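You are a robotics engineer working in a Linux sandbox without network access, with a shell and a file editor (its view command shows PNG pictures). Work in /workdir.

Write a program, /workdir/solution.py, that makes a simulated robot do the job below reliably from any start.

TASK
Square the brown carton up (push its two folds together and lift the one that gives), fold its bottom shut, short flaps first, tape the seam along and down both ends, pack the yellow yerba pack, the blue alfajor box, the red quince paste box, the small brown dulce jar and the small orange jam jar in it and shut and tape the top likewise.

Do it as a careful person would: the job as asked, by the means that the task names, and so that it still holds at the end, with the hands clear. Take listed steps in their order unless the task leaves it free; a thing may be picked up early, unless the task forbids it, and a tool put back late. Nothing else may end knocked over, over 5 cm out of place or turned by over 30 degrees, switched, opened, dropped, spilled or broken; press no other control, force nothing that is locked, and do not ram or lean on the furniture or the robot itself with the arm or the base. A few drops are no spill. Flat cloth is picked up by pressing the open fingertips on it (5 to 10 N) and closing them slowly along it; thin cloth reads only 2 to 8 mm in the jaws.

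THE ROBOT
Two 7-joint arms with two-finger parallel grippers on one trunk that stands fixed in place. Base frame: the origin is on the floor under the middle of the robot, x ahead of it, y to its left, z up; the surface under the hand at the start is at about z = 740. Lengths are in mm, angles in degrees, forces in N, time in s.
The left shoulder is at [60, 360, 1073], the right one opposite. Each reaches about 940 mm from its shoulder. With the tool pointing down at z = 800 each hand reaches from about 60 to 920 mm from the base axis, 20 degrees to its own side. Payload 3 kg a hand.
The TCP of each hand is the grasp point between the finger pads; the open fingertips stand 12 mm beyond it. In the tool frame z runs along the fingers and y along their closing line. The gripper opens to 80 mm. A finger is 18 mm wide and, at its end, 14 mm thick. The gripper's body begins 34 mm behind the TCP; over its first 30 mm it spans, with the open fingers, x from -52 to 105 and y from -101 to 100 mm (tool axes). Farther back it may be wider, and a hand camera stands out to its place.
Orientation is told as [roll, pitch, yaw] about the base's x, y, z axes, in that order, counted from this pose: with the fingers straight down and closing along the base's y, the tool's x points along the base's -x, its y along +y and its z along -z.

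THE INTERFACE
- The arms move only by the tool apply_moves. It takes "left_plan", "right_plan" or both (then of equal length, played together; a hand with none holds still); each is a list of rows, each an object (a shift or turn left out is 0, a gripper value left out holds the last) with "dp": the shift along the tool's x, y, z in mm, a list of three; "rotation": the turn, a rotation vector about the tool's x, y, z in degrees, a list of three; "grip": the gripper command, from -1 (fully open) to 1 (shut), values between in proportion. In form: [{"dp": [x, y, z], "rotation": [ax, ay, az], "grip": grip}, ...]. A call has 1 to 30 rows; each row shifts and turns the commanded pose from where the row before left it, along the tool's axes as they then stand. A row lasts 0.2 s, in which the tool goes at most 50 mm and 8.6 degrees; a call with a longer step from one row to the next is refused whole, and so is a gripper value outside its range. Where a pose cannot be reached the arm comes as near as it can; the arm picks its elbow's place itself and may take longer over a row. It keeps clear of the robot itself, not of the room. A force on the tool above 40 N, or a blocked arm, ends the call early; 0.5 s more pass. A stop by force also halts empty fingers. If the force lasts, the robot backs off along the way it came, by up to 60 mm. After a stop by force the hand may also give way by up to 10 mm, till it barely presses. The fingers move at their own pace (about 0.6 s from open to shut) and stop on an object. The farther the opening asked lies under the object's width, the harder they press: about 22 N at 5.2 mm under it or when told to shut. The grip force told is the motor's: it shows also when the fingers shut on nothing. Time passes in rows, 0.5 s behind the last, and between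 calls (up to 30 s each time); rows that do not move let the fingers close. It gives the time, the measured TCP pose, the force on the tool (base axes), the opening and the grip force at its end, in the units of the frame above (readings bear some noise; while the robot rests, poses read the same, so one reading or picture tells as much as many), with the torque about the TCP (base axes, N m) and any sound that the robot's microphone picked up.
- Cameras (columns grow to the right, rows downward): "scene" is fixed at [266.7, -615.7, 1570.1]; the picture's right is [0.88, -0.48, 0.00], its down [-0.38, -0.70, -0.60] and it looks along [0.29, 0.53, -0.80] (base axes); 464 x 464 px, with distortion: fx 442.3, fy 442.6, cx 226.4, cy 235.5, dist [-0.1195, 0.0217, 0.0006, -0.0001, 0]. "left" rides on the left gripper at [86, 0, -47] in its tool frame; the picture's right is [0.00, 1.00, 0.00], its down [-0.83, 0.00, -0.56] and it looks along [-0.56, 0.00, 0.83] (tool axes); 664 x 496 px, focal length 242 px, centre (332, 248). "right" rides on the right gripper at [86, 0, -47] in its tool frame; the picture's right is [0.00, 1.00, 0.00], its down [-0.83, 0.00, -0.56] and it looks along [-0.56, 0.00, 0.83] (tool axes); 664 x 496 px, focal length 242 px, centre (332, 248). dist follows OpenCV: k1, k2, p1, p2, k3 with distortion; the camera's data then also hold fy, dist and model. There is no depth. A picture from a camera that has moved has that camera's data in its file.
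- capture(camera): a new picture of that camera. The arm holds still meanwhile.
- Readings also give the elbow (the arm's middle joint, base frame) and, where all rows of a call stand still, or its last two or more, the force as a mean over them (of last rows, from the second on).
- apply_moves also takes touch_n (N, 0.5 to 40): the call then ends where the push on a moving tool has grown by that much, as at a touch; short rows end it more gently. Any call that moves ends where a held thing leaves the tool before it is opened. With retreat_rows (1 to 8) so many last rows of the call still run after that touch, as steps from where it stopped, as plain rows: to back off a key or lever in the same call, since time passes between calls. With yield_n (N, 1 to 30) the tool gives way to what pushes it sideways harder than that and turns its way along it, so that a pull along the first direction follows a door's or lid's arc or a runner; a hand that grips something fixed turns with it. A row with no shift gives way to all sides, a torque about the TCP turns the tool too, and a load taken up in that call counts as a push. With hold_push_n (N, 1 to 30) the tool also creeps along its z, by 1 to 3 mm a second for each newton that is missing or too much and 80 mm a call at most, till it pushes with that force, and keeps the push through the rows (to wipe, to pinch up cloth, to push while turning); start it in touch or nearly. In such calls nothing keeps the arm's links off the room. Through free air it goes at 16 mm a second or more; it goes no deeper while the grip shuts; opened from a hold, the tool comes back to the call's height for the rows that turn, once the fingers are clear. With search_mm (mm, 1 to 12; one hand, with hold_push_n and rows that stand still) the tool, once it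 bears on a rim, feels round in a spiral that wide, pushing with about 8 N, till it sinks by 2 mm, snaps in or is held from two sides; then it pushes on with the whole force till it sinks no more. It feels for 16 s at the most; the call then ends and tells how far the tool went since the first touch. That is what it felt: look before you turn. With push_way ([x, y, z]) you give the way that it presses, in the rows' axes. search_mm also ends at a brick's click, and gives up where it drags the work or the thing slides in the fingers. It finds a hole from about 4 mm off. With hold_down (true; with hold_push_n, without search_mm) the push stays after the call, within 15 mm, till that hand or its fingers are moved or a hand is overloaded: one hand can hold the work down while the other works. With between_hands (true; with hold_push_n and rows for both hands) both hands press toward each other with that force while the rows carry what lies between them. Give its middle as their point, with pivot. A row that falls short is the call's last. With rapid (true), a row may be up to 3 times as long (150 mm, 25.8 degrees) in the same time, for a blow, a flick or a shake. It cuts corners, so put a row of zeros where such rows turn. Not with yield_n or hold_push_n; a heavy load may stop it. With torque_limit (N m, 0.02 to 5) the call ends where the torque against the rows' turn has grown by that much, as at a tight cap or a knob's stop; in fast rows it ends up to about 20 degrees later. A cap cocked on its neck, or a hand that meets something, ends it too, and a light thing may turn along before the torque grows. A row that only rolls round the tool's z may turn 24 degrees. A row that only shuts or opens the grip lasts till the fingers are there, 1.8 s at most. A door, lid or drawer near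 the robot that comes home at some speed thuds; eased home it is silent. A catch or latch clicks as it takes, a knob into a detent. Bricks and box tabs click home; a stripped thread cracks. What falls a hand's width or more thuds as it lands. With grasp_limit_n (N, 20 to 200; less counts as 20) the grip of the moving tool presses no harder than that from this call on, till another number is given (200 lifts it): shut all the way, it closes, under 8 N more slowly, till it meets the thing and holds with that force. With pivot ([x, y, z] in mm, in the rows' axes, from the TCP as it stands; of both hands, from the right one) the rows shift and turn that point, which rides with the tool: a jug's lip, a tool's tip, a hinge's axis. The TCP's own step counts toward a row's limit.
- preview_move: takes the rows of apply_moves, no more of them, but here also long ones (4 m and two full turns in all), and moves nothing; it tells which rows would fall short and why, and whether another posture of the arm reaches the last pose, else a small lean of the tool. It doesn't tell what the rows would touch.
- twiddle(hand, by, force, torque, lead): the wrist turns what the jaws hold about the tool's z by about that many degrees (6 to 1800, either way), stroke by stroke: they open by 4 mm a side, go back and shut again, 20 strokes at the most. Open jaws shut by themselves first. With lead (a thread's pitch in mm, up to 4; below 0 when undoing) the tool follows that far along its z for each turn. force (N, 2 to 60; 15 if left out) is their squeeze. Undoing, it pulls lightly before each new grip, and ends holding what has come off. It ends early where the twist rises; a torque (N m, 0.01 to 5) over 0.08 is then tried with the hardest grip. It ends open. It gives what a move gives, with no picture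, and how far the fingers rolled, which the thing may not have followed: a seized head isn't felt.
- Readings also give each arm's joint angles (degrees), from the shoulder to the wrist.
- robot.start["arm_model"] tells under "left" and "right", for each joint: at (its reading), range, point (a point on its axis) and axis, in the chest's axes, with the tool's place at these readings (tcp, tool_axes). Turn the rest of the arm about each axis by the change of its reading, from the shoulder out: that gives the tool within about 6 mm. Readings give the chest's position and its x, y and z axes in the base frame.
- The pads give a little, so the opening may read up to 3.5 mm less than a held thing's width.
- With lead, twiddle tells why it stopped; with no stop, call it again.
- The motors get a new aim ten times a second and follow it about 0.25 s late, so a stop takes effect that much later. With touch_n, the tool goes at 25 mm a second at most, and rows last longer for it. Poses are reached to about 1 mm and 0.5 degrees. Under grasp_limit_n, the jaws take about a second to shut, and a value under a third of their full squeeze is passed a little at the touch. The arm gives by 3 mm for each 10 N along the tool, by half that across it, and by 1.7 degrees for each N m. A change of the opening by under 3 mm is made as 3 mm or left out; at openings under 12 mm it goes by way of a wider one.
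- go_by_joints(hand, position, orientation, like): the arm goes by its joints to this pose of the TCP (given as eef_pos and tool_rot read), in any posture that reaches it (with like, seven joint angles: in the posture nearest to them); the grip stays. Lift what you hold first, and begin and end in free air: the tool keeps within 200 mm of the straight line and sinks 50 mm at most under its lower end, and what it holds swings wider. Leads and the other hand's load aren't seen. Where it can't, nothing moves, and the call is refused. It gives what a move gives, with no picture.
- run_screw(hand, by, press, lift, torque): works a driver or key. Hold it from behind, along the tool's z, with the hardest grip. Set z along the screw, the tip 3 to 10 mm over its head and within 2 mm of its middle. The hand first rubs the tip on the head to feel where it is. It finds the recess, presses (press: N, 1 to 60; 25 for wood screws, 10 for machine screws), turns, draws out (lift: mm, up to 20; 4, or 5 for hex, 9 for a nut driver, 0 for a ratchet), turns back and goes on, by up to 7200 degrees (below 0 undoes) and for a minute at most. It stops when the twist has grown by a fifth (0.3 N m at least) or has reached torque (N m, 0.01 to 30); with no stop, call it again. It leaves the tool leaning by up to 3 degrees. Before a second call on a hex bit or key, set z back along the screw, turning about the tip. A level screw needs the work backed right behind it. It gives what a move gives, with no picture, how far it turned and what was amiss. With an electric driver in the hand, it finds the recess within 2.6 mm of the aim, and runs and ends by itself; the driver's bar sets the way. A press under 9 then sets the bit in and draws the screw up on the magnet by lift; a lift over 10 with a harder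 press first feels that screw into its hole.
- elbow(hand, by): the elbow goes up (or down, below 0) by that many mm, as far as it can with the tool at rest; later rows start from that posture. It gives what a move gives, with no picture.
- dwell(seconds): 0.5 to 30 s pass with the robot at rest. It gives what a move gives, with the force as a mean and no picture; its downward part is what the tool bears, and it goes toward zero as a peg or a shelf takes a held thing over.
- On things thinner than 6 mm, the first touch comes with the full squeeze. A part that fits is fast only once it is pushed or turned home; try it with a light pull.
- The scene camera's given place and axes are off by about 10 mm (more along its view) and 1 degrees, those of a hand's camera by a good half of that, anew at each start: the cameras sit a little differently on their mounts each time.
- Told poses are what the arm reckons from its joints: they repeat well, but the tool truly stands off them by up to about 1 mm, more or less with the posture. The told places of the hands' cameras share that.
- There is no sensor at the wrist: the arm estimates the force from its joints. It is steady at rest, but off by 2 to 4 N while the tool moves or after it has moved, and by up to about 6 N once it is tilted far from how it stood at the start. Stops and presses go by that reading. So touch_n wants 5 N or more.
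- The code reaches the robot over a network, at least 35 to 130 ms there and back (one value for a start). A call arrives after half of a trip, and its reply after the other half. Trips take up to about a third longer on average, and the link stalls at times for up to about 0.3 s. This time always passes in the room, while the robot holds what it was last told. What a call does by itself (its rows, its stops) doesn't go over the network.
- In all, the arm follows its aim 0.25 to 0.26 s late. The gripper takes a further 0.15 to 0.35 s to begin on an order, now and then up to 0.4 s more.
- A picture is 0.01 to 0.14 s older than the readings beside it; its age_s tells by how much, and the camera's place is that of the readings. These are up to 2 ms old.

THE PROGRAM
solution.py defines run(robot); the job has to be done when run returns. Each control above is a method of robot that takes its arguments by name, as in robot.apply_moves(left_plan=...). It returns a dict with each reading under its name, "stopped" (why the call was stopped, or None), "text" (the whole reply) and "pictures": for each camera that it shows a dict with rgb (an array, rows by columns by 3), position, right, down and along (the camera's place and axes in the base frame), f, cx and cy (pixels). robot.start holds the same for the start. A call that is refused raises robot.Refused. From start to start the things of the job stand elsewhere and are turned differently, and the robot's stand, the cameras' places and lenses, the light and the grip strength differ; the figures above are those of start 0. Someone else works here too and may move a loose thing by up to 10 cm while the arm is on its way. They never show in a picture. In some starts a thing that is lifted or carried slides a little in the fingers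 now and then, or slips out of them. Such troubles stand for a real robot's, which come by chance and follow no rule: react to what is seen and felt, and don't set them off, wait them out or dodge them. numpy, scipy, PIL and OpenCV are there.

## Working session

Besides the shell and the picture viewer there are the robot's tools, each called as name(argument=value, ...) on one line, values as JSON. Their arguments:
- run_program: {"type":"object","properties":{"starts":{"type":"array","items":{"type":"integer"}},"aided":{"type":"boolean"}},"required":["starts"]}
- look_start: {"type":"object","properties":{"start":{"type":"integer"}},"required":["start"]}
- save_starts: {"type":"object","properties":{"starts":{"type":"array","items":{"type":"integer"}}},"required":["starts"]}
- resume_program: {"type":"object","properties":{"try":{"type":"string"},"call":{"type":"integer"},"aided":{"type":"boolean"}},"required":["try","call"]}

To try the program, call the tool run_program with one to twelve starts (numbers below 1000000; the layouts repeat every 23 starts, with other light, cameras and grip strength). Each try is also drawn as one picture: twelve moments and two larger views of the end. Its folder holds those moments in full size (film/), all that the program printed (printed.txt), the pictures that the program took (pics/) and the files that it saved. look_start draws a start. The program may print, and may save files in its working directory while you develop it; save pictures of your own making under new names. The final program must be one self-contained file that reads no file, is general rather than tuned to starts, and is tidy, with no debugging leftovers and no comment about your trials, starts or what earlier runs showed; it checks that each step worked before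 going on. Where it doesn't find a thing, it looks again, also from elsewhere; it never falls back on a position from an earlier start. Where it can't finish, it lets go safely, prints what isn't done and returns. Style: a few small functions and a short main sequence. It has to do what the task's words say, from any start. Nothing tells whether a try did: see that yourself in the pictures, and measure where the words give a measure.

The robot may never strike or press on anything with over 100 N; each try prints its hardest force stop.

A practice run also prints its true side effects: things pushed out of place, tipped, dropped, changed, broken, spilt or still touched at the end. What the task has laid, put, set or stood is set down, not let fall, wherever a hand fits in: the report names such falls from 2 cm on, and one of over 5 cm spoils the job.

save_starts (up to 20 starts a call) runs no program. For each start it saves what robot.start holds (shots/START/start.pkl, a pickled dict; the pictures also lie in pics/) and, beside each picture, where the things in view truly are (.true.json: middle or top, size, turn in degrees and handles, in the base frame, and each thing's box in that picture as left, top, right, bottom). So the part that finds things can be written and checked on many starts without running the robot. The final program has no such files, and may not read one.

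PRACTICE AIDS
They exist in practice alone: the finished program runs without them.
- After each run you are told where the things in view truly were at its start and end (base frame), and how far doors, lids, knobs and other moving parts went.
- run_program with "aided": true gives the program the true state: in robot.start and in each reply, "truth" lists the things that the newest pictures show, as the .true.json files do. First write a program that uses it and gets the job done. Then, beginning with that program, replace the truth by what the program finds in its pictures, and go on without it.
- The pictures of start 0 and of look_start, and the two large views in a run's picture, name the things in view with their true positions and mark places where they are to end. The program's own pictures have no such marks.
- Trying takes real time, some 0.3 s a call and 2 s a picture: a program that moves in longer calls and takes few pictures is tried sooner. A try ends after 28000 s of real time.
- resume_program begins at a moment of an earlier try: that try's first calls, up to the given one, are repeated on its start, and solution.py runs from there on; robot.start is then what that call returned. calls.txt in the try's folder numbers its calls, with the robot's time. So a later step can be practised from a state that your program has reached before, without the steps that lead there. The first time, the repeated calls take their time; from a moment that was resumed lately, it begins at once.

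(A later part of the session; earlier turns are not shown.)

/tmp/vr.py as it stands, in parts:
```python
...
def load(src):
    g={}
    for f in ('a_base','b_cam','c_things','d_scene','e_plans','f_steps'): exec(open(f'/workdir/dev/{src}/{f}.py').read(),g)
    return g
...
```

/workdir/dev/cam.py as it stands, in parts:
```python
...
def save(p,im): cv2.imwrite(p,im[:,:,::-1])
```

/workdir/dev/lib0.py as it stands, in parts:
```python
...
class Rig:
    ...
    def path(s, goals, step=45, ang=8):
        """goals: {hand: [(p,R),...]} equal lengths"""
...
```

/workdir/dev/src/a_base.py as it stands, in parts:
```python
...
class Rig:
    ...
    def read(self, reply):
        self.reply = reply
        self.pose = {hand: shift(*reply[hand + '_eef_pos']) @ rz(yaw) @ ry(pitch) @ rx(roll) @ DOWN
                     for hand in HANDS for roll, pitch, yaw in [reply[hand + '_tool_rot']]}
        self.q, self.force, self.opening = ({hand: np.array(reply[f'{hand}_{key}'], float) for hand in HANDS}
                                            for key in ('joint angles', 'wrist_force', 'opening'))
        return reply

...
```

View /tmp/v.png

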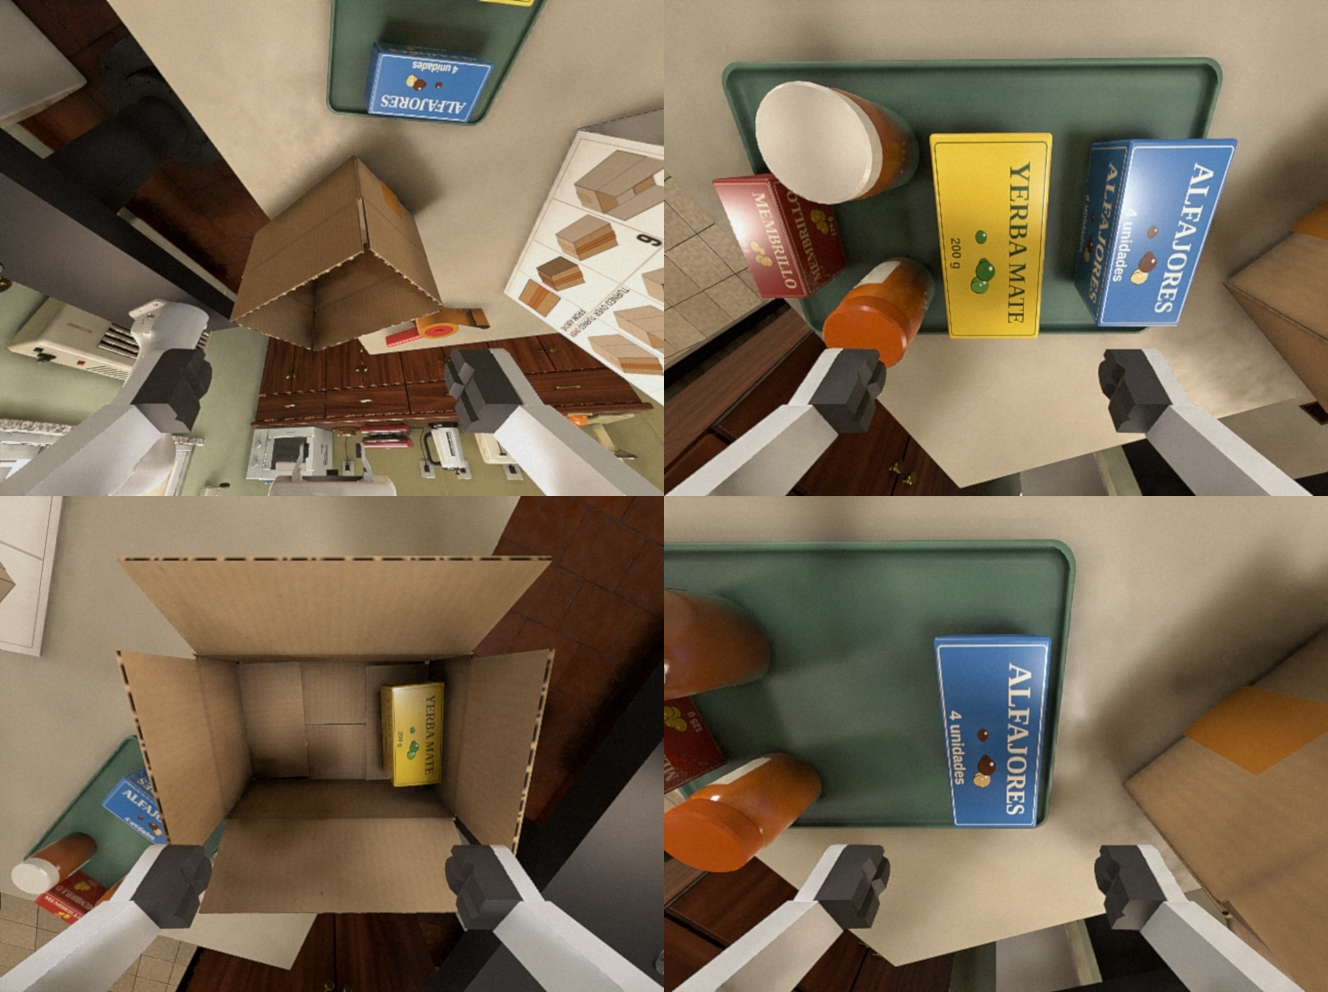

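```bash
cd /workdir/runs/102_start2005; python3 -c "
from PIL import Image
ims=[Image.open('pics/%s.png'%n) for n in ('506_left','507_right','513_left','517_left')]
W=Image.new('RGB',(1328,992))
for k,i in enumerate(ims): W.paste(i,((k%2)*664,(k//2)*496))
W.save('/tmp/v.png')"; cat pics/513_left.json; cat pics/517_left.json; cat /workdir/dev/src/d_scene.py
```

```text
{"position": [832.4, -19.1, 924.1], "right": [-0.4246, -0.9053, -0.0001], "down": [-0.8131, 0.3813, 0.4398], "along": [-0.3981, 0.1868, -0.8981], "f": 241.5, "cx": 332.0, "cy": 248.0, "age_s": 0.076}{"position": [867.1, 21.7, 923.9], "right": [-0.4445, -0.8958, -0.0019], "down": [-0.8038, 0.3979, 0.4423], "along": [-0.3955, 0.1982, -0.8969], "f": 241.5, "cx": 332.0, "cy": 248.0, "age_s": 0.084}

# ---------------------------------------------------------------- knowing where things are

# places of the left and the right camera for looking round: x, y, z, yaw and pitch of the hand
LOOKOUTS = [((400, 200, 1250, 0, 15), (400, -300, 1250, 0, 15)),
            ((580, 20, 1200, 70, 0), (560, -600, 1200, 90, 10)),
            ((580, 200, 1170, 0, 15), (500, -600, 1170, 0, 15)),
            ((600, 400, 1200, -90, 10), (540, -130, 1200, -70, 0)),
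            ((520, 100, 1180, -40, -10), (520, -400, 1180, 10, -12)),
            ((380, 180, 1130, -30, -10), (380, -330, 1130, 20, -10))]


class Scene:
    """The robot's idea of the table and of what is on it."""

    def __init__(self, rig):
        self.rig, self.cameras = rig, {hand: Camera() for hand in HANDS}
        self.things = {thing.name: thing for thing in inventory()}
        self.carton, self.gun = self.things['carton'], self.things['tape gun']
        self.edge, self.top = 250, TABLE + 220      # until it is surveyed, the table counts as full
        self.held = {}                              # hand: the thing, the hand's poses at and over it, and its width

    def others(self, *left_out):
        return [thing for thing in self.things.values() if thing.on_table and thing not in left_out]

    def blocks(self, *left_out, table=True):
        top = [block(np.eye(4), (self.edge, 1400), (-1100, 600), (600, self.top))]
        return top * table + [block(*extent) for thing in self.others(*left_out) for extent in thing.boxes()]

    def look(self, hand):
        """A picture from a hand's camera, with its own fingers and the other arm masked."""
        rig, other = self.rig, other_hand(hand)
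        view = View(self.cameras[hand], rig.robot.capture(camera=hand)['pictures'][hand])
        gap = rig.opening[hand] / 2
        own = [np.vstack([box((-11, 11), side * (gap + np.array([-3, 17])), [14]),
                          box((-13, 15), side * (gap + np.array([-3, 30])), [-38])]) for side in (-1, 1)]
        centres, radii = balls(other, rig.q[other], rig.load[other])
        view.mask_robot([apply(rig.pose[hand], points) for points in own + [box((-20, 0), (-100, 100), (-36, -34))]],
                        np.column_stack([centres, radii + 12]))
        return view

    def look_round(self):
        views = []
        for places in LOOKOUTS:
            poses = [place(x, y, z, yaw) @ ry(pitch) @ DOWN @ shift(-86, 0, 47) for x, y, z, yaw, pitch in places]
            self.rig.travel([(40, {hand: [pose] for hand, pose in zip(HANDS, poses)})], self.blocks())
            views += [self.look(hand) for hand in HANDS]
        return views

    def survey(self):
        """Calibrates the cameras, and finds the table's front edge and all things."""
        self.rig.grip(HANDS, 80)
        views = self.look_round()
        calibrate(views, list(self.cameras.values()))
        lines = box(range(120, 600, 2), range(-700, 300, 20), [TABLE]).reshape(240, -1, 3)
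        pale = sum(pick(view.likeness('pale'), view.project(lines)) for view in views).mean(1)
        self.edge = 126 + 2 * int(np.argmax(pale[6:] - pale[:-6]))
        half_hidden = [thing for thing in self.things.values() if not self.recognise(thing, views)]
        for thing in half_hidden:
            self.find(thing, views)
        self.top = TABLE

    def watch(self, thing, hands=HANDS, turn=0):
        """Pictures of a thing from above and from the side of each hand."""
        x, y, z = thing.middle()
        wide, height, plan = thing is self.carton, max(2 * z - TABLE + 90, TABLE + 320), {}
        for hand in hands:
            yaw = {'left': -110, 'right': 70}[hand] * wide + turn
            poses = [place(x, y, height, yaw + aside) @ shift(-60 - 170 * wide - back) @ ry(-15 * wide) @ DOWN
                     for back in (0, 100) for aside in (0, 20, -20, 40, -40, 60, -60)]
            plan[hand] = [next((pose for pose in poses if margin_of(hand, [pose], self.blocks()) > 12), poses[0])]
        self.approach([(40, plan)], 80)
        return [self.look(hand) for hand in hands]

    def spot(self, thing, views, anywhere):
        """Fits a thing to the views, leaving out what other things hide."""
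        for view in views:
            def distance(item): return norm(item.middle() - view.pose[:3, 3])
            screens = [other for other in self.others(thing) if other.middle()[2] > TABLE + 12
                       and (anywhere or distance(other) < distance(thing))]
            corners = [apply(frame, box(*spans)) for other in screens for frame, *spans in other.boxes()]
            view.hidden = view.robot | view.cover(corners)
        area = box(range(self.edge - 20, self.edge + 780, 6), range(-950, 450, 6), [0])[:, :2] if anywhere else None
        guess = np.eye(4) if thing.pose is None else thing.pose
        pose, shape, quality = locate(views, thing.colour, thing.model, guess, thing.shape, area, thing.turn)
        return pose if thing.turn else shift(*pose[:3, 3]), shape, quality

    def recognise(self, thing, views):
        """Brings a thing's place and shape up to date, if the views show it well enough. Returns whether they do."""
        found = [] if thing.pose is None else [self.spot(thing, views, False)]
        if not found or found[0][2] < 0.6:
            found.append(self.spot(thing, views, True))
        pose, shape, quality = max(found, key=lambda result: result[2])
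        shown = quality > (0.25 if thing.name == 'leaflet' else 0.45)
        if shown:
            thing.pose, thing.shape, thing.on_table = pose, shape, True
        return shown

    def find(self, thing, views=None, hands=HANDS):
        """Recognises a thing, looking again from elsewhere if need be. Returns the views."""
        for turn in (0, 30, -30, None):
            if turn != 0 or not views:
                views = self.look_round() if thing.pose is None or turn is None else self.watch(thing, hands, turn)
            if self.recognise(thing, views):
                return views
        raise Trouble(f'the {thing.name} is not to be found')

    def expect(self, pose=None, model=None, shape=None):
        """Looks for the carton as a step should have left it. Returns the views."""
        carton = self.carton
        before = carton.pose, carton.model, carton.shape
        after = [old if new is None else new for old, new in zip(before, (pose, model, shape))]
        carton.pose, carton.model, carton.shape = after
        try:
            return self.find(carton)
        except Trouble:
            carton.pose, carton.model, carton.shape = before
            raise

    def approach(self, strokes, opening, *touched, kept=(), then=()):
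        """Takes the hands round everything to where the strokes begin; empty ones are set to the opening."""
        empty = [hand for hand in joined(strokes) if hand not in (*kept, *self.held)]
        if empty:
            self.rig.grip(empty, opening)
        self.rig.travel(strokes, self.blocks(), self.blocks(*touched), kept, then)

    def reach(self, strokes, opening):
        """Approaches the carton, and makes sure that it has not been moved meanwhile."""
        carton, seen = self.carton, self.carton.pose
        self.approach(strokes, opening, carton)
        views = [self.look(hand) for hand in HANDS]
        pose, _, quality = self.spot(carton, views, False)
        if quality < 0.4:
            pose, _, quality = self.spot(carton, views, True)
        if quality > 0.4 and apart(pose, seen) > 12:
            self.find(carton)
            require(apart(carton.pose, seen) < 8, 'the carton has been moved')
            self.approach(strokes, opening, carton)

    def choose_site(self, places, costs, tasks, spheres, slide=None):
        """The best of the places (x, y, yaw) for tasks in the carton's frame: clear of all things, and in reach."""
        def margins(site):
            if slide is not None:
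                way = [blend(self.carton.pose, site, f) for f in np.linspace(0, 1, 9)]
                gaps = [least_gap(swept([pose], slide), things) for pose in way]
                yield 30 + 3 * (min(gaps) - min(gaps[0], 10))
            for k, strokes in enumerate(list(tasks)):       # the task that turned a place down last is tried first
                tasks.insert(0, tasks.pop(k))
                yield 1.5 * best_courses(at(site, strokes), everything)[0] + 3

        things, everything = self.blocks(self.carton, table=False) + BODY[1:], self.blocks(self.carton)
        spheres = np.vstack([spheres] + [swept(poses, HAND_BALLS) for task in tasks for poses in joined(task).values()])
        sites = [place(x, y, TABLE, yaw) for x, y, yaw in places]
        hopes = np.array([min(least_gap(swept([site], spheres), things), 30) for site in sites]) - costs
        best, chosen = -999, None
        for k in np.argsort(-hopes):
            value = hopes[k]
            for margin in margins(sites[k]) if value > best else ():
                value = min(value, margin - costs[k])
                if value <= best:
                    break
            if value > best:
                best, chosen = value, sites[k]
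        return chosen
```

View /tmp/v.png

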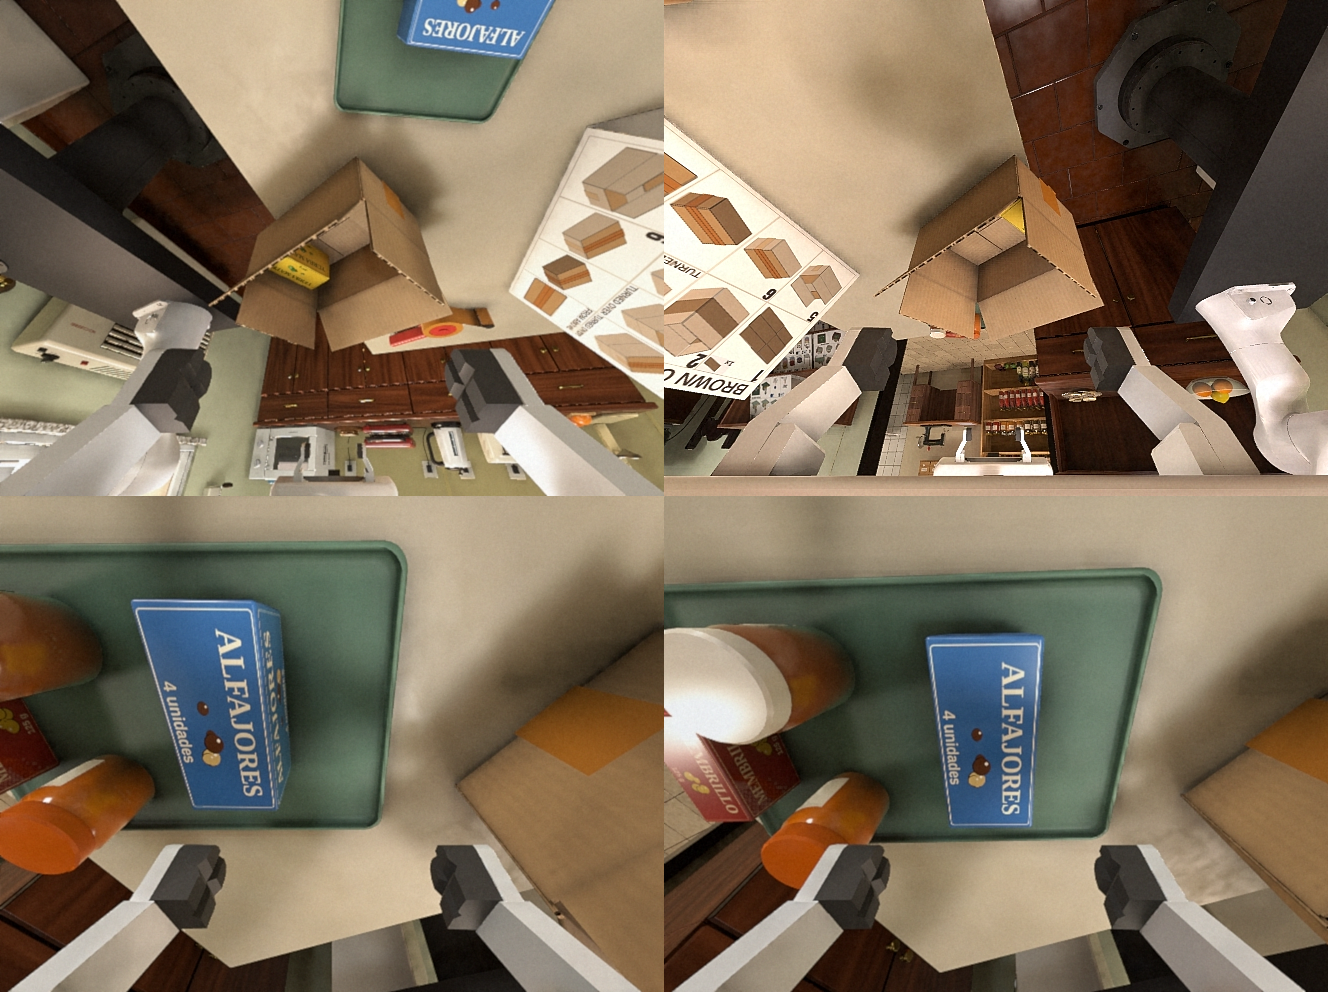

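View /workdir/runs/102_start2008/film.png

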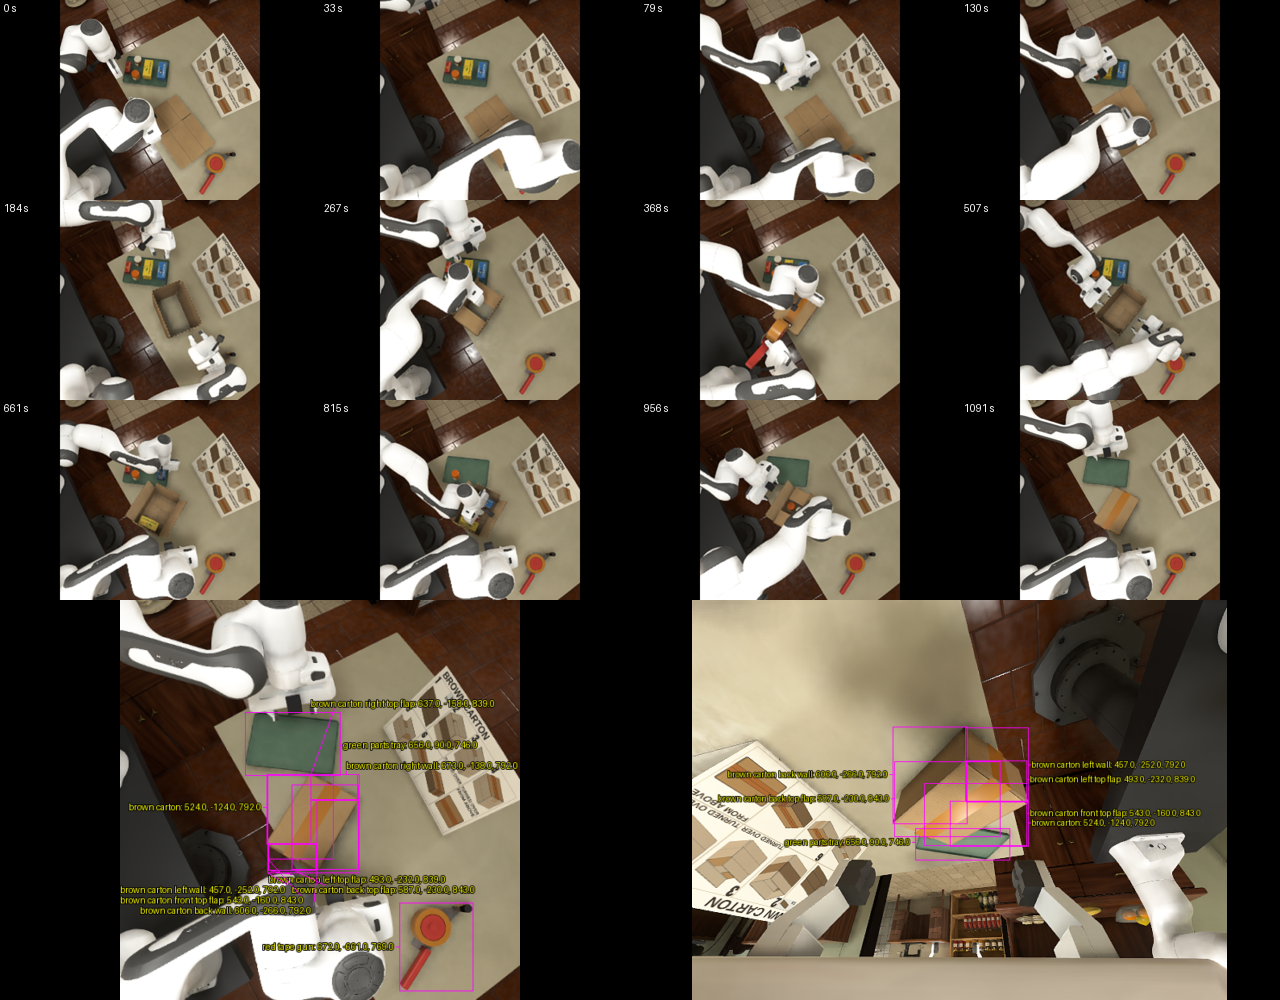

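```bash
cd /workdir/dev; cat pk.py; cat tp.py; cat fl.py
```

```text
from rp import *
import re
for d in sorted(sum([glob.glob(f'/workdir/runs/{p}') for p in sys.argv[1:]],[])):
    run=os.path.basename(d)
    if not os.path.exists(d+'/records.pkl'): continue
    L=open(d+'/log.txt').read(); done={int(k):None for k in re.findall(r'DONE (\d+)',L)}
    steps={int(k):int(n) for k,n in re.findall(r'STEP (\d+) .* (\d+)\n',L)}
    R=[r for r in pickle.load(open(d+'/records.pkl','rb')) if r['name']=='carton']
    out=[]
    for k in (11,12,13,15):
        if k+1 not in steps: continue
        r=[r for r in R if r['n']<=steps[k+1]][-1]; P=true_pose(r,r['things']['carton'][0])
        if P is None: P=r['things']['carton'][0]
        names=list(GOODS)[k-11:k-10] if k<13 else list(GOODS)[:3] if k==13 else list(GOODS)[3:]
        for n in names:
            t=r['truth'][TRUE[n]]; p=apply(inv(P),t['centre']); a=wrap(t['yaw']-heading(P)-90,180)
            out.append(f"{n[0]}({p[0]:.0f},{p[1]:.0f}"+('' if 'jar' in n else f",{a:.0f}")+(f",z{p[2]:.0f}" if p[2]>42 else '')+')')
        out.append('|')
    print(run[:3],run[9:].rjust(3),*out)
import re,glob,sys,os,numpy as np
for d in sorted(sum([glob.glob(f'/workdir/runs/{p}') for p in sys.argv[1:]],[])):
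    if not os.path.exists(d+'/log.txt'): continue
    L=open(d+'/log.txt').read().splitlines(); out=[]
    for i,l in enumerate(L):
        if l.startswith('L 0 '):
            def F(l):
                m=re.findall(r'\[(-?\d+),(-?\d+),(-?\d+)\] ',l); return np.array(m[-1],float), l.split(']')[-1].split()[1]
            calls=[x for x in L[i-12:i] if x.startswith('  ') and ' apply' in x]
            after=[x for x in L[i:i+16] if x.startswith('  ') and ' apply' in x]
            if len(after)<10: continue
            far=F(calls[-3]); near=F(after[8]); cut=F(after[9])
            sh=[x for x in L[i:i+90] if 'tape_shares' in x][:1]
            g=[x for x in L[i-8:i] if x.startswith('G')][-1].split()[-1]
            out.append(f"g{g} L{l.split()[2]} far{np.hypot(*far[0][:2]):.0f}/{far[1]} near{np.hypot(*near[0][:2]):.0f}/{near[1]} {sh[0][14:].replace(' ','') if sh else ''}")
    print(os.path.basename(d).replace('_start',' '),' | '.join(out))
import sys,re,glob,os,pickle,numpy as np
for f in ('a_base','b_cam','c_things','d_scene','e_plans'): exec(open('/workdir/dev/src/'+f+'.py').read())
np.set_printoptions(suppress=True,precision=0,linewidth=200)
def flapblocks(pose,angles):
    hinges = ((0, 81.75, 117.5, 0.5), (180, 81.75, 117.5, 0.5), (-90, 122, 77, -3), (90, 122, 77, -3))
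    return [block(pose@rz(yaw)@shift(0,out,UPRIGHT+up)@rx(a),(-half,half),(-1.75,1.75),(0,81)) for (yaw,out,half,up),a in zip(hinges,angles)]
def gaps(q,pose,angles=(-31,-31,0,0)):
    c,r=balls('left',np.array(q,float)[None]); B=flapblocks(pose,angles)
    G=np.array([[clearance(c[:,i:i+1],r[i:i+1],[b])[0] for b in B] for i in range(len(r))])
    return G
if __name__=='__main__':
    pose=place(595,-178,740,23)
    for q in ([12,60,38,92,-27,16,-192],[17,59,33,87,-18,26,-197],[22,58,25,85,-24,23,-193],[35,53,11,83,-25,35,-188],[20,60,31,80,-21,40,-196]):
        G=gaps(q,pose); print(q,'arm',G[:HAND].min(0),G[:HAND].argmin(0),'hand',G[HAND:].min(0),G[HAND:].argmin(0))
    for d in sorted(sum([glob.glob(f'/workdir/runs/{p}') for p in sys.argv[1:]],[])):
        L=open(d+'/log.txt').read(); out=[]
        for k in (11,12,13,14,15):
            if not os.path.exists(d+f'/state{k+1}.pkl'): continue
            P0,P1=[pickle.load(open(d+f'/state{j}.pkl','rb'))['things']['carton'][0] for j in (k,k+1)]
            seg=L[L.index(f'STEP {k} '):L.index(f'STEP {k+1} ')]
            qs=[eval(m) for m in re.findall(r'apply (\[[-\d,]+\]) l ',seg)]
            g=min(gaps(q,P0)[:HAND].min() for q in qs); D=inv(P0)@P1
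            out.append(f'{g:4.0f} ({D[0,3]:.0f},{D[1,3]:.0f})'.ljust(14))
        print(os.path.basename(d).ljust(12),*out)
def handgaps(poses):
    cam=np.array([(98.5,y,-38.6,0) for y in (-20,20)]+[(105,y,-48,0) for y in (-20,20)])
    B=flapblocks(np.eye(4),(-31,-31,0,0))+[block(np.eye(4),(-123,123),(s*80,s*83.5) if s>0 else (-83.5,-80),(0,101)) for s in (1,-1)]
    return [round(least_gap(swept(poses,np.vstack([HAND_BALLS[:5],cam])),[b])) for b in B]
```

```bash
cd /workdir/dev; cat > vf.py <<'E'
import sys,glob,json,os,numpy as np
from PIL import Image,ImageDraw
ds=sorted(sum([glob.glob(f'/workdir/runs/{p}') for p in sys.argv[2:]],[]))
S=210
W=Image.new('RGB',(S*10,S*((len(ds)+1)//2)))
for k,d in enumerate(ds):
    P=[(int(os.path.basename(f).split('_')[0]),f.split('_')[-1][:-4],f) for f in glob.glob(d+'/pics/*.png') if 'scene' not in f]
    P.sort(); J={f:json.load(open(f[:-4]+'.json')) for _,_,f in P}
    pairs=[i for i in range(len(P)-1) if P[i][1]=='left' and P[i+1][1]=='right' and P[i+1][0]==P[i][0]+1]
    inpair=set(pairs)|{i+1 for i in pairs}
    singles=[i for i in range(len(P)) if i not in inpair]
    firstL=[i for i in singles if P[i][1]=='left'][0]
    guns=[i for i in singles if P[i][1]=='right' and i<firstL]
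    after=[i for i in pairs if i>guns[-1]]
    b=after[1]
    lastL=[i for i in singles if P[i][1]=='left'][-1]
    pk=[i for i in pairs if i>lastL][0]
    t=pairs[-1]
    for c,i in enumerate((b,b+1,pk,t,t+1)):
        im=Image.open(P[i][2]).convert('RGB'); im=im.crop((142,60,522,440)) if c==2 else im.crop((182,110,482,410))
        im=im.resize((S,S),Image.LANCZOS)
        if c!=2: im=im.rotate(180)
        if c==0: ImageDraw.Draw(im).text((3,3),d.split('start')[-1],fill='cyan')
        W.paste(im,(((k%2)*5+c)*S,(k//2)*S))
W.save(sys.argv[1])
E
python3 vf.py /tmp/v.png '102_*'
```

```text
Traceback (most recent call last):
  File "/workdir/dev/vf.py", line 14, in <module>
    after=[i for i in pairs if i>guns[-1]]
                                 ~~~~^^^^
IndexError: list index out of range
```

View /tmp/v.png

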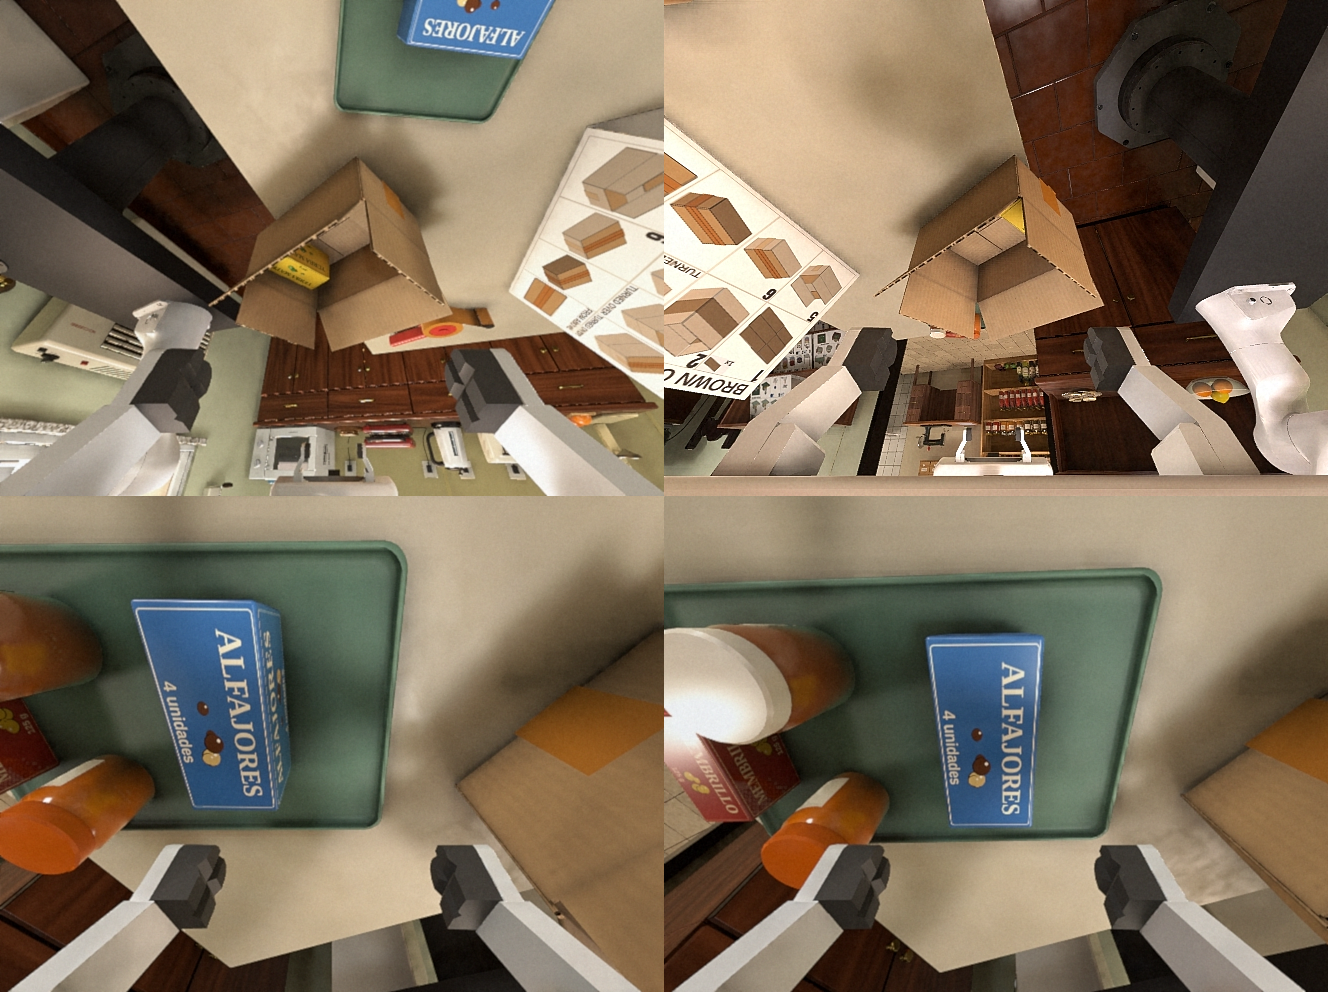

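```bash
cd /workdir/dev; python3 - <<'E'
s=open('vf.py').read()
s=s.replace("P.sort(); J={f:json.load(open(f[:-4]+'.json')) for _,_,f in P}","P.sort(); P=[p for p in P if p[0]>0]; C=[int(l.split()[0]) for l in open(d+'/calls.txt') if 'capture' in l]; assert len(C)==len(P),(len(C),len(P))")
s=s.replace("P[i+1][0]==P[i][0]+1","C[i+1]==C[i]+1")
open('vf.py','w').write(s)
E
python3 vf.py /tmp/v2.png '102_*'
```

```text
(no output)
```

View /tmp/v2.png

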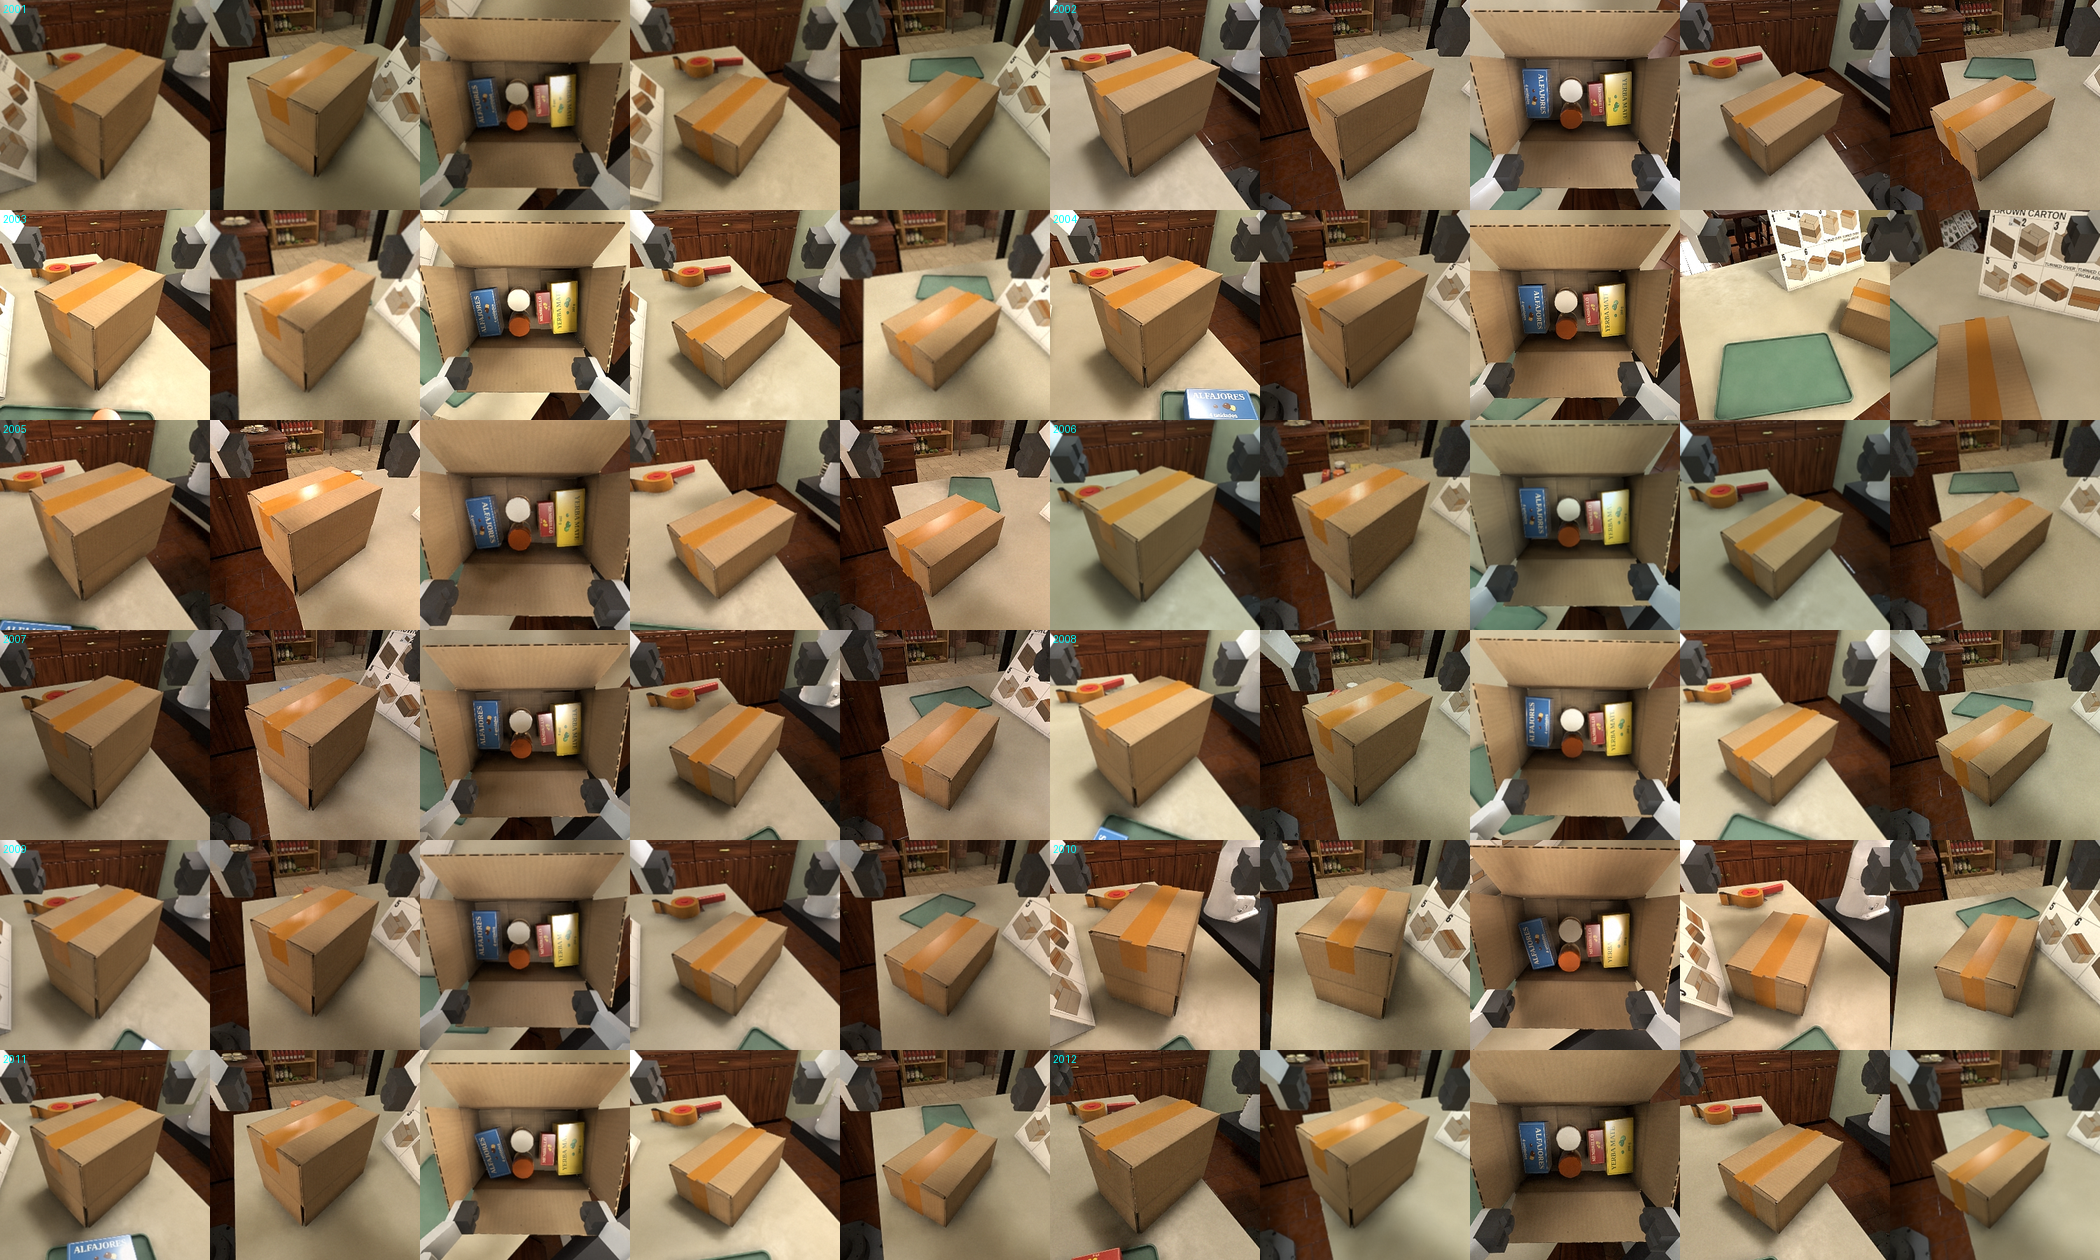

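run_program(starts=[2013,2014,2015,2016,2017,2018,2019,2020,2021,2022,2023,2028])

```text
start 2013: the program ran to its end; ended at 1093 s after 629 calls; force stops 0; side effects: none; picture: runs/103_start2013/film.png
truly, at the start (base frame, mm): brown carton middle [560.0, -135.0, 742.0], turned -90.0 degrees; yellow yerba pack middle [735.0, 174.0, 775.0], turned 170.0 degrees; brown carton inside top [515.0, -135.0, 823.0], turned -90.0 degrees; blue alfajor box middle [718.0, 84.0, 771.0], turned 170.0 degrees; red quince paste box middle [759.0, 307.0, 767.0], turned 170.0 degrees; small brown dulce jar middle [799.0, 239.0, 779.0], turned 170.0 degrees; small orange jam jar middle [697.0, 257.0, 779.0], turned 170.0 degrees; brown carton back bottom flap middle [469.0, -295.0, 751.0], turned to 0.0 degrees (shut 90.0, open 0.0); brown carton back wall middle [560.0, -295.0, 751.0], turned to 178.0 degrees (shut 90.0, open 0.0); brown carton front bottom flap middle [469.0, -135.0, 742.0], turned to 0.0 degrees (shut 90.0, open 0.0); brown carton back top flap middle [651.0, -295.0, 751.0], turned to 0.0 degrees (shut 90.0, open 0.0); brown carton left bottom flap middle [473.0, -95.0, 748.0], turned to 0.0 degrees (shut 90.0, open 0.0); brown carton left wall middle [560.0, -95.0, 748.0], turned to 2.0 degrees (shut 90.0, open 0.0); brown carton front top flap middle [651.0, -135.0, 742.0], turned to 0.0 degrees (shut 90.0, open 0.0); brown carton left top flap middle [647.0, -95.0, 748.0], turned to 0.0 degrees (shut 90.0, open 0.0); green parts tray middle [737.0, 187.0, 746.0], turned 170.0 degrees
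truly, at the end (base frame, mm): brown carton middle [487.0, -90.0, 792.0], turned 34.0 degrees; brown carton right top flap middle [603.0, -112.0, 839.0], turned to 89.8 degrees (shut 90.0, open 0.0); brown carton left top flap middle [466.0, -200.0, 839.0], turned to 89.8 degrees (shut 90.0, open 0.0); brown carton front top flap middle [509.0, -124.0, 843.0], turned to 90.1 degrees (shut 90.0, open 0.0); brown carton back top flap middle [560.0, -189.0, 843.0], turned to 90.1 degrees (shut 90.0, open 0.0); brown carton left wall middle [433.0, -224.0, 792.0], turned to 87.6 degrees (shut 90.0, open 0.0); brown carton right wall middle [636.0, -89.0, 792.0], turned to 87.6 degrees (shut 90.0, open 0.0); brown carton back wall middle [583.0, -222.0, 792.0], turned to 92.4 degrees (shut 90.0, open 0.0); red tape gun middle [580.0, -535.0, 769.0], turned 1.0 degrees; green parts tray middle [737.0, 187.0, 746.0], turned 170.0 degrees
truly, parts that move: brown carton back bottom flap turns from 90 (shut) to 0 (open) degrees: 0 at the start, 0 to 90.3 on the way, 90 at the end; brown carton back wall turns from 90 (shut) to 0 (open) degrees: 178 at the start, 45.9 to 178 on the way, 92.4 at the end; brown carton front bottom flap turns from 90 (shut) to 0 (open) degrees: 0 at the start, 0 to 90.3 on the way, 90 at the end; brown carton back top flap turns from 90 (shut) to 0 (open) degrees: 0 at the start, -65.9 to 90.1 on the way, 90.1 at the end; brown carton left bottom flap turns from 90 (shut) to 0 (open) degrees: 0 at the start, 0 to 164.6 on the way, 89.7 at the end; brown carton left wall turns from 90 (shut) to 0 (open) degrees: 2 at the start, 2 to 134.1 on the way, 87.6 at the end; brown carton front top flap turns from 90 (shut) to 0 (open) degrees: 0 at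 the start, -64.9 to 90.1 on the way, 90.1 at the end; brown carton left top flap turns from 90 (shut) to 0 (open) degrees: 0 at the start, -1.5 to 100 on the way, 89.8 at the end
The carton is packed and taped.

start 2014: the program ran to its end; ended at 1119 s after 620 calls; force stops 0; side effects: none; picture: runs/103_start2014/film.png
truly, at the start (base frame, mm): brown carton middle [645.0, -177.0, 742.0], turned -79.0 degrees; yellow yerba pack middle [752.0, 158.0, 775.0], turned -121.0 degrees; brown carton inside top [601.0, -185.0, 823.0], turned -79.0 degrees; blue alfajor box middle [831.0, 111.0, 771.0], turned -121.0 degrees; red quince paste box middle [636.0, 227.0, 767.0], turned -121.0 degrees; small brown dulce jar middle [714.0, 241.0, 779.0], turned -121.0 degrees; small orange jam jar middle [661.0, 152.0, 779.0], turned -121.0 degrees; brown carton back bottom flap middle [586.0, -351.0, 751.0], turned to 0.0 degrees (shut 90.0, open 0.0); brown carton front bottom flap middle [555.0, -194.0, 742.0], turned to 0.0 degrees (shut 90.0, open 0.0); brown carton back wall middle [675.0, -333.0, 751.0], turned to 178.0 degrees (shut 90.0, open 0.0); brown carton left bottom flap middle [551.0, -154.0, 748.0], turned to 0.0 degrees (shut 90.0, open 0.0); brown carton left wall middle [637.0, -137.0, 748.0], turned to 2.0 degrees (shut 90.0, open 0.0); green parts tray middle [741.0, 165.0, 746.0], turned -121.0 degrees; brown carton back top flap middle [765.0, -316.0, 751.0], turned to 0.0 degrees (shut 90.0, open 0.0); brown carton front top flap middle [734.0, -159.0, 742.0], turned to 0.0 degrees (shut 90.0, open 0.0); brown carton left top flap middle [723.0, -120.0, 748.0], turned to 0.0 degrees (shut 90.0, open 0.0)
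truly, at the end (base frame, mm): brown carton middle [539.0, -117.0, 792.0], turned 26.0 degrees; brown carton right top flap middle [651.0, -155.0, 839.0], turned to 89.8 degrees (shut 90.0, open 0.0); brown carton left top flap middle [504.0, -223.0, 839.0], turned to 89.8 degrees (shut 90.0, open 0.0); brown carton front top flap middle [556.0, -154.0, 843.0], turned to 90.1 degrees (shut 90.0, open 0.0); brown carton back top flap middle [598.0, -225.0, 843.0], turned to 90.1 degrees (shut 90.0, open 0.0); brown carton right wall middle [687.0, -136.0, 792.0], turned to 87.6 degrees (shut 90.0, open 0.0); brown carton left wall middle [468.0, -243.0, 792.0], turned to 87.6 degrees (shut 90.0, open 0.0); brown carton back wall middle [616.0, -261.0, 792.0], turned to 92.4 degrees (shut 90.0, open 0.0); green parts tray middle [741.0, 165.0, 746.0], turned -121.0 degrees; red tape gun middle [636.0, -635.0, 769.0], turned 0.0 degrees
truly, parts that move: brown carton back bottom flap turns from 90 (shut) to 0 (open) degrees: 0 at the start, 0 to 90.3 on the way, 90 at the end; brown carton front bottom flap turns from 90 (shut) to 0 (open) degrees: 0 at the start, -0.1 to 90.3 on the way, 90 at the end; brown carton back wall turns from 90 (shut) to 0 (open) degrees: 178 at the start, 46 to 178 on the way, 92.4 at the end; brown carton left bottom flap turns from 90 (shut) to 0 (open) degrees: 0 at the start, 0 to 164.8 on the way, 89.7 at the end; brown carton left wall turns from 90 (shut) to 0 (open) degrees: 2 at the start, 2 to 134 on the way, 87.6 at the end; brown carton back top flap turns from 90 (shut) to 0 (open) degrees: 0 at the start, -66.9 to 90.1 on the way, 90.1 at the end; brown carton front top flap turns from 90 (shut) to 0 (open) degrees: 0 at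 the start, -65.4 to 90.1 on the way, 90.1 at the end; brown carton left top flap turns from 90 (shut) to 0 (open) degrees: 0 at the start, -0.1 to 99.3 on the way, 89.8 at the end
The carton is packed and taped.

start 2015: the program ran to its end; ended at 1072 s after 620 calls; force stops 0; side effects: none; picture: runs/103_start2015/film.png
truly, at the start (base frame, mm): brown carton middle [587.0, -199.0, 742.0], turned -96.0 degrees; yellow yerba pack middle [553.0, 86.0, 775.0], turned -77.0 degrees; brown carton inside top [542.0, -195.0, 823.0], turned -96.0 degrees; blue alfajor box middle [643.0, 107.0, 771.0], turned -77.0 degrees; red quince paste box middle [421.0, 56.0, 767.0], turned -77.0 degrees; small brown dulce jar middle [468.0, 120.0, 779.0], turned -77.0 degrees; small orange jam jar middle [491.0, 19.0, 779.0], turned -77.0 degrees; brown carton back bottom flap middle [479.0, -349.0, 751.0], turned to 0.0 degrees (shut 90.0, open 0.0); brown carton front bottom flap middle [496.0, -190.0, 742.0], turned to 0.0 degrees (shut 90.0, open 0.0); brown carton left bottom flap middle [504.0, -151.0, 748.0], turned to 0.0 degrees (shut 90.0, open 0.0); brown carton back wall middle [570.0, -358.0, 751.0], turned to 178.0 degrees (shut 90.0, open 0.0); green parts tray middle [540.0, 83.0, 746.0], turned -77.0 degrees; brown carton left wall middle [591.0, -159.0, 748.0], turned to 2.0 degrees (shut 90.0, open 0.0); brown carton back top flap middle [661.0, -368.0, 751.0], turned to 0.0 degrees (shut 90.0, open 0.0); brown carton front top flap middle [677.0, -209.0, 742.0], turned to 0.0 degrees (shut 90.0, open 0.0); brown carton left top flap middle [678.0, -168.0, 748.0], turned to 0.0 degrees (shut 90.0, open 0.0)
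truly, at the end (base frame, mm): brown carton middle [519.0, -148.0, 792.0], turned 28.0 degrees; brown carton right top flap middle [633.0, -182.0, 839.0], turned to 89.8 degrees (shut 90.0, open 0.0); brown carton left top flap middle [488.0, -255.0, 839.0], turned to 89.8 degrees (shut 90.0, open 0.0); brown carton front top flap middle [538.0, -184.0, 843.0], turned to 90.1 degrees (shut 90.0, open 0.0); brown carton back top flap middle [583.0, -253.0, 843.0], turned to 90.1 degrees (shut 90.0, open 0.0); brown carton right wall middle [668.0, -161.0, 792.0], turned to 87.6 degrees (shut 90.0, open 0.0); brown carton left wall middle [453.0, -276.0, 792.0], turned to 87.6 degrees (shut 90.0, open 0.0); brown carton back wall middle [602.0, -289.0, 792.0], turned to 92.4 degrees (shut 90.0, open 0.0); green parts tray middle [540.0, 83.0, 746.0], turned -77.0 degrees; red tape gun middle [556.0, -629.0, 769.0], turned 20.0 degrees; carton leaflet middle [874.0, -201.0, 873.0], turned -90.0 degrees
truly, parts that move: brown carton back bottom flap turns from 90 (shut) to 0 (open) degrees: 0 at the start, 0 to 90.3 on the way, 90 at the end; brown carton front bottom flap turns from 90 (shut) to 0 (open) degrees: 0 at the start, -0.1 to 90.3 on the way, 90 at the end; brown carton left bottom flap turns from 90 (shut) to 0 (open) degrees: 0 at the start, 0 to 166.7 on the way, 89.7 at the end; brown carton back wall turns from 90 (shut) to 0 (open) degrees: 178 at the start, 45.8 to 178 on the way, 92.4 at the end; brown carton left wall turns from 90 (shut) to 0 (open) degrees: 2 at the start, 2 to 134.2 on the way, 87.6 at the end; brown carton back top flap turns from 90 (shut) to 0 (open) degrees: 0 at the start, -66.8 to 90.1 on the way, 90.1 at the end; brown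 carton front top flap turns from 90 (shut) to 0 (open) degrees: 0 at the start, -65.1 to 90.2 on the way, 90.1 at the end; brown carton left top flap turns from 90 (shut) to 0 (open) degrees: 0 at the start, 0 to 100 on the way, 89.8 at the end
The carton is packed and taped.

start 2016: the program ran to its end; ended at 382 s after 307 calls; force stops 0; side effects: none; picture: runs/103_start2016/film.png
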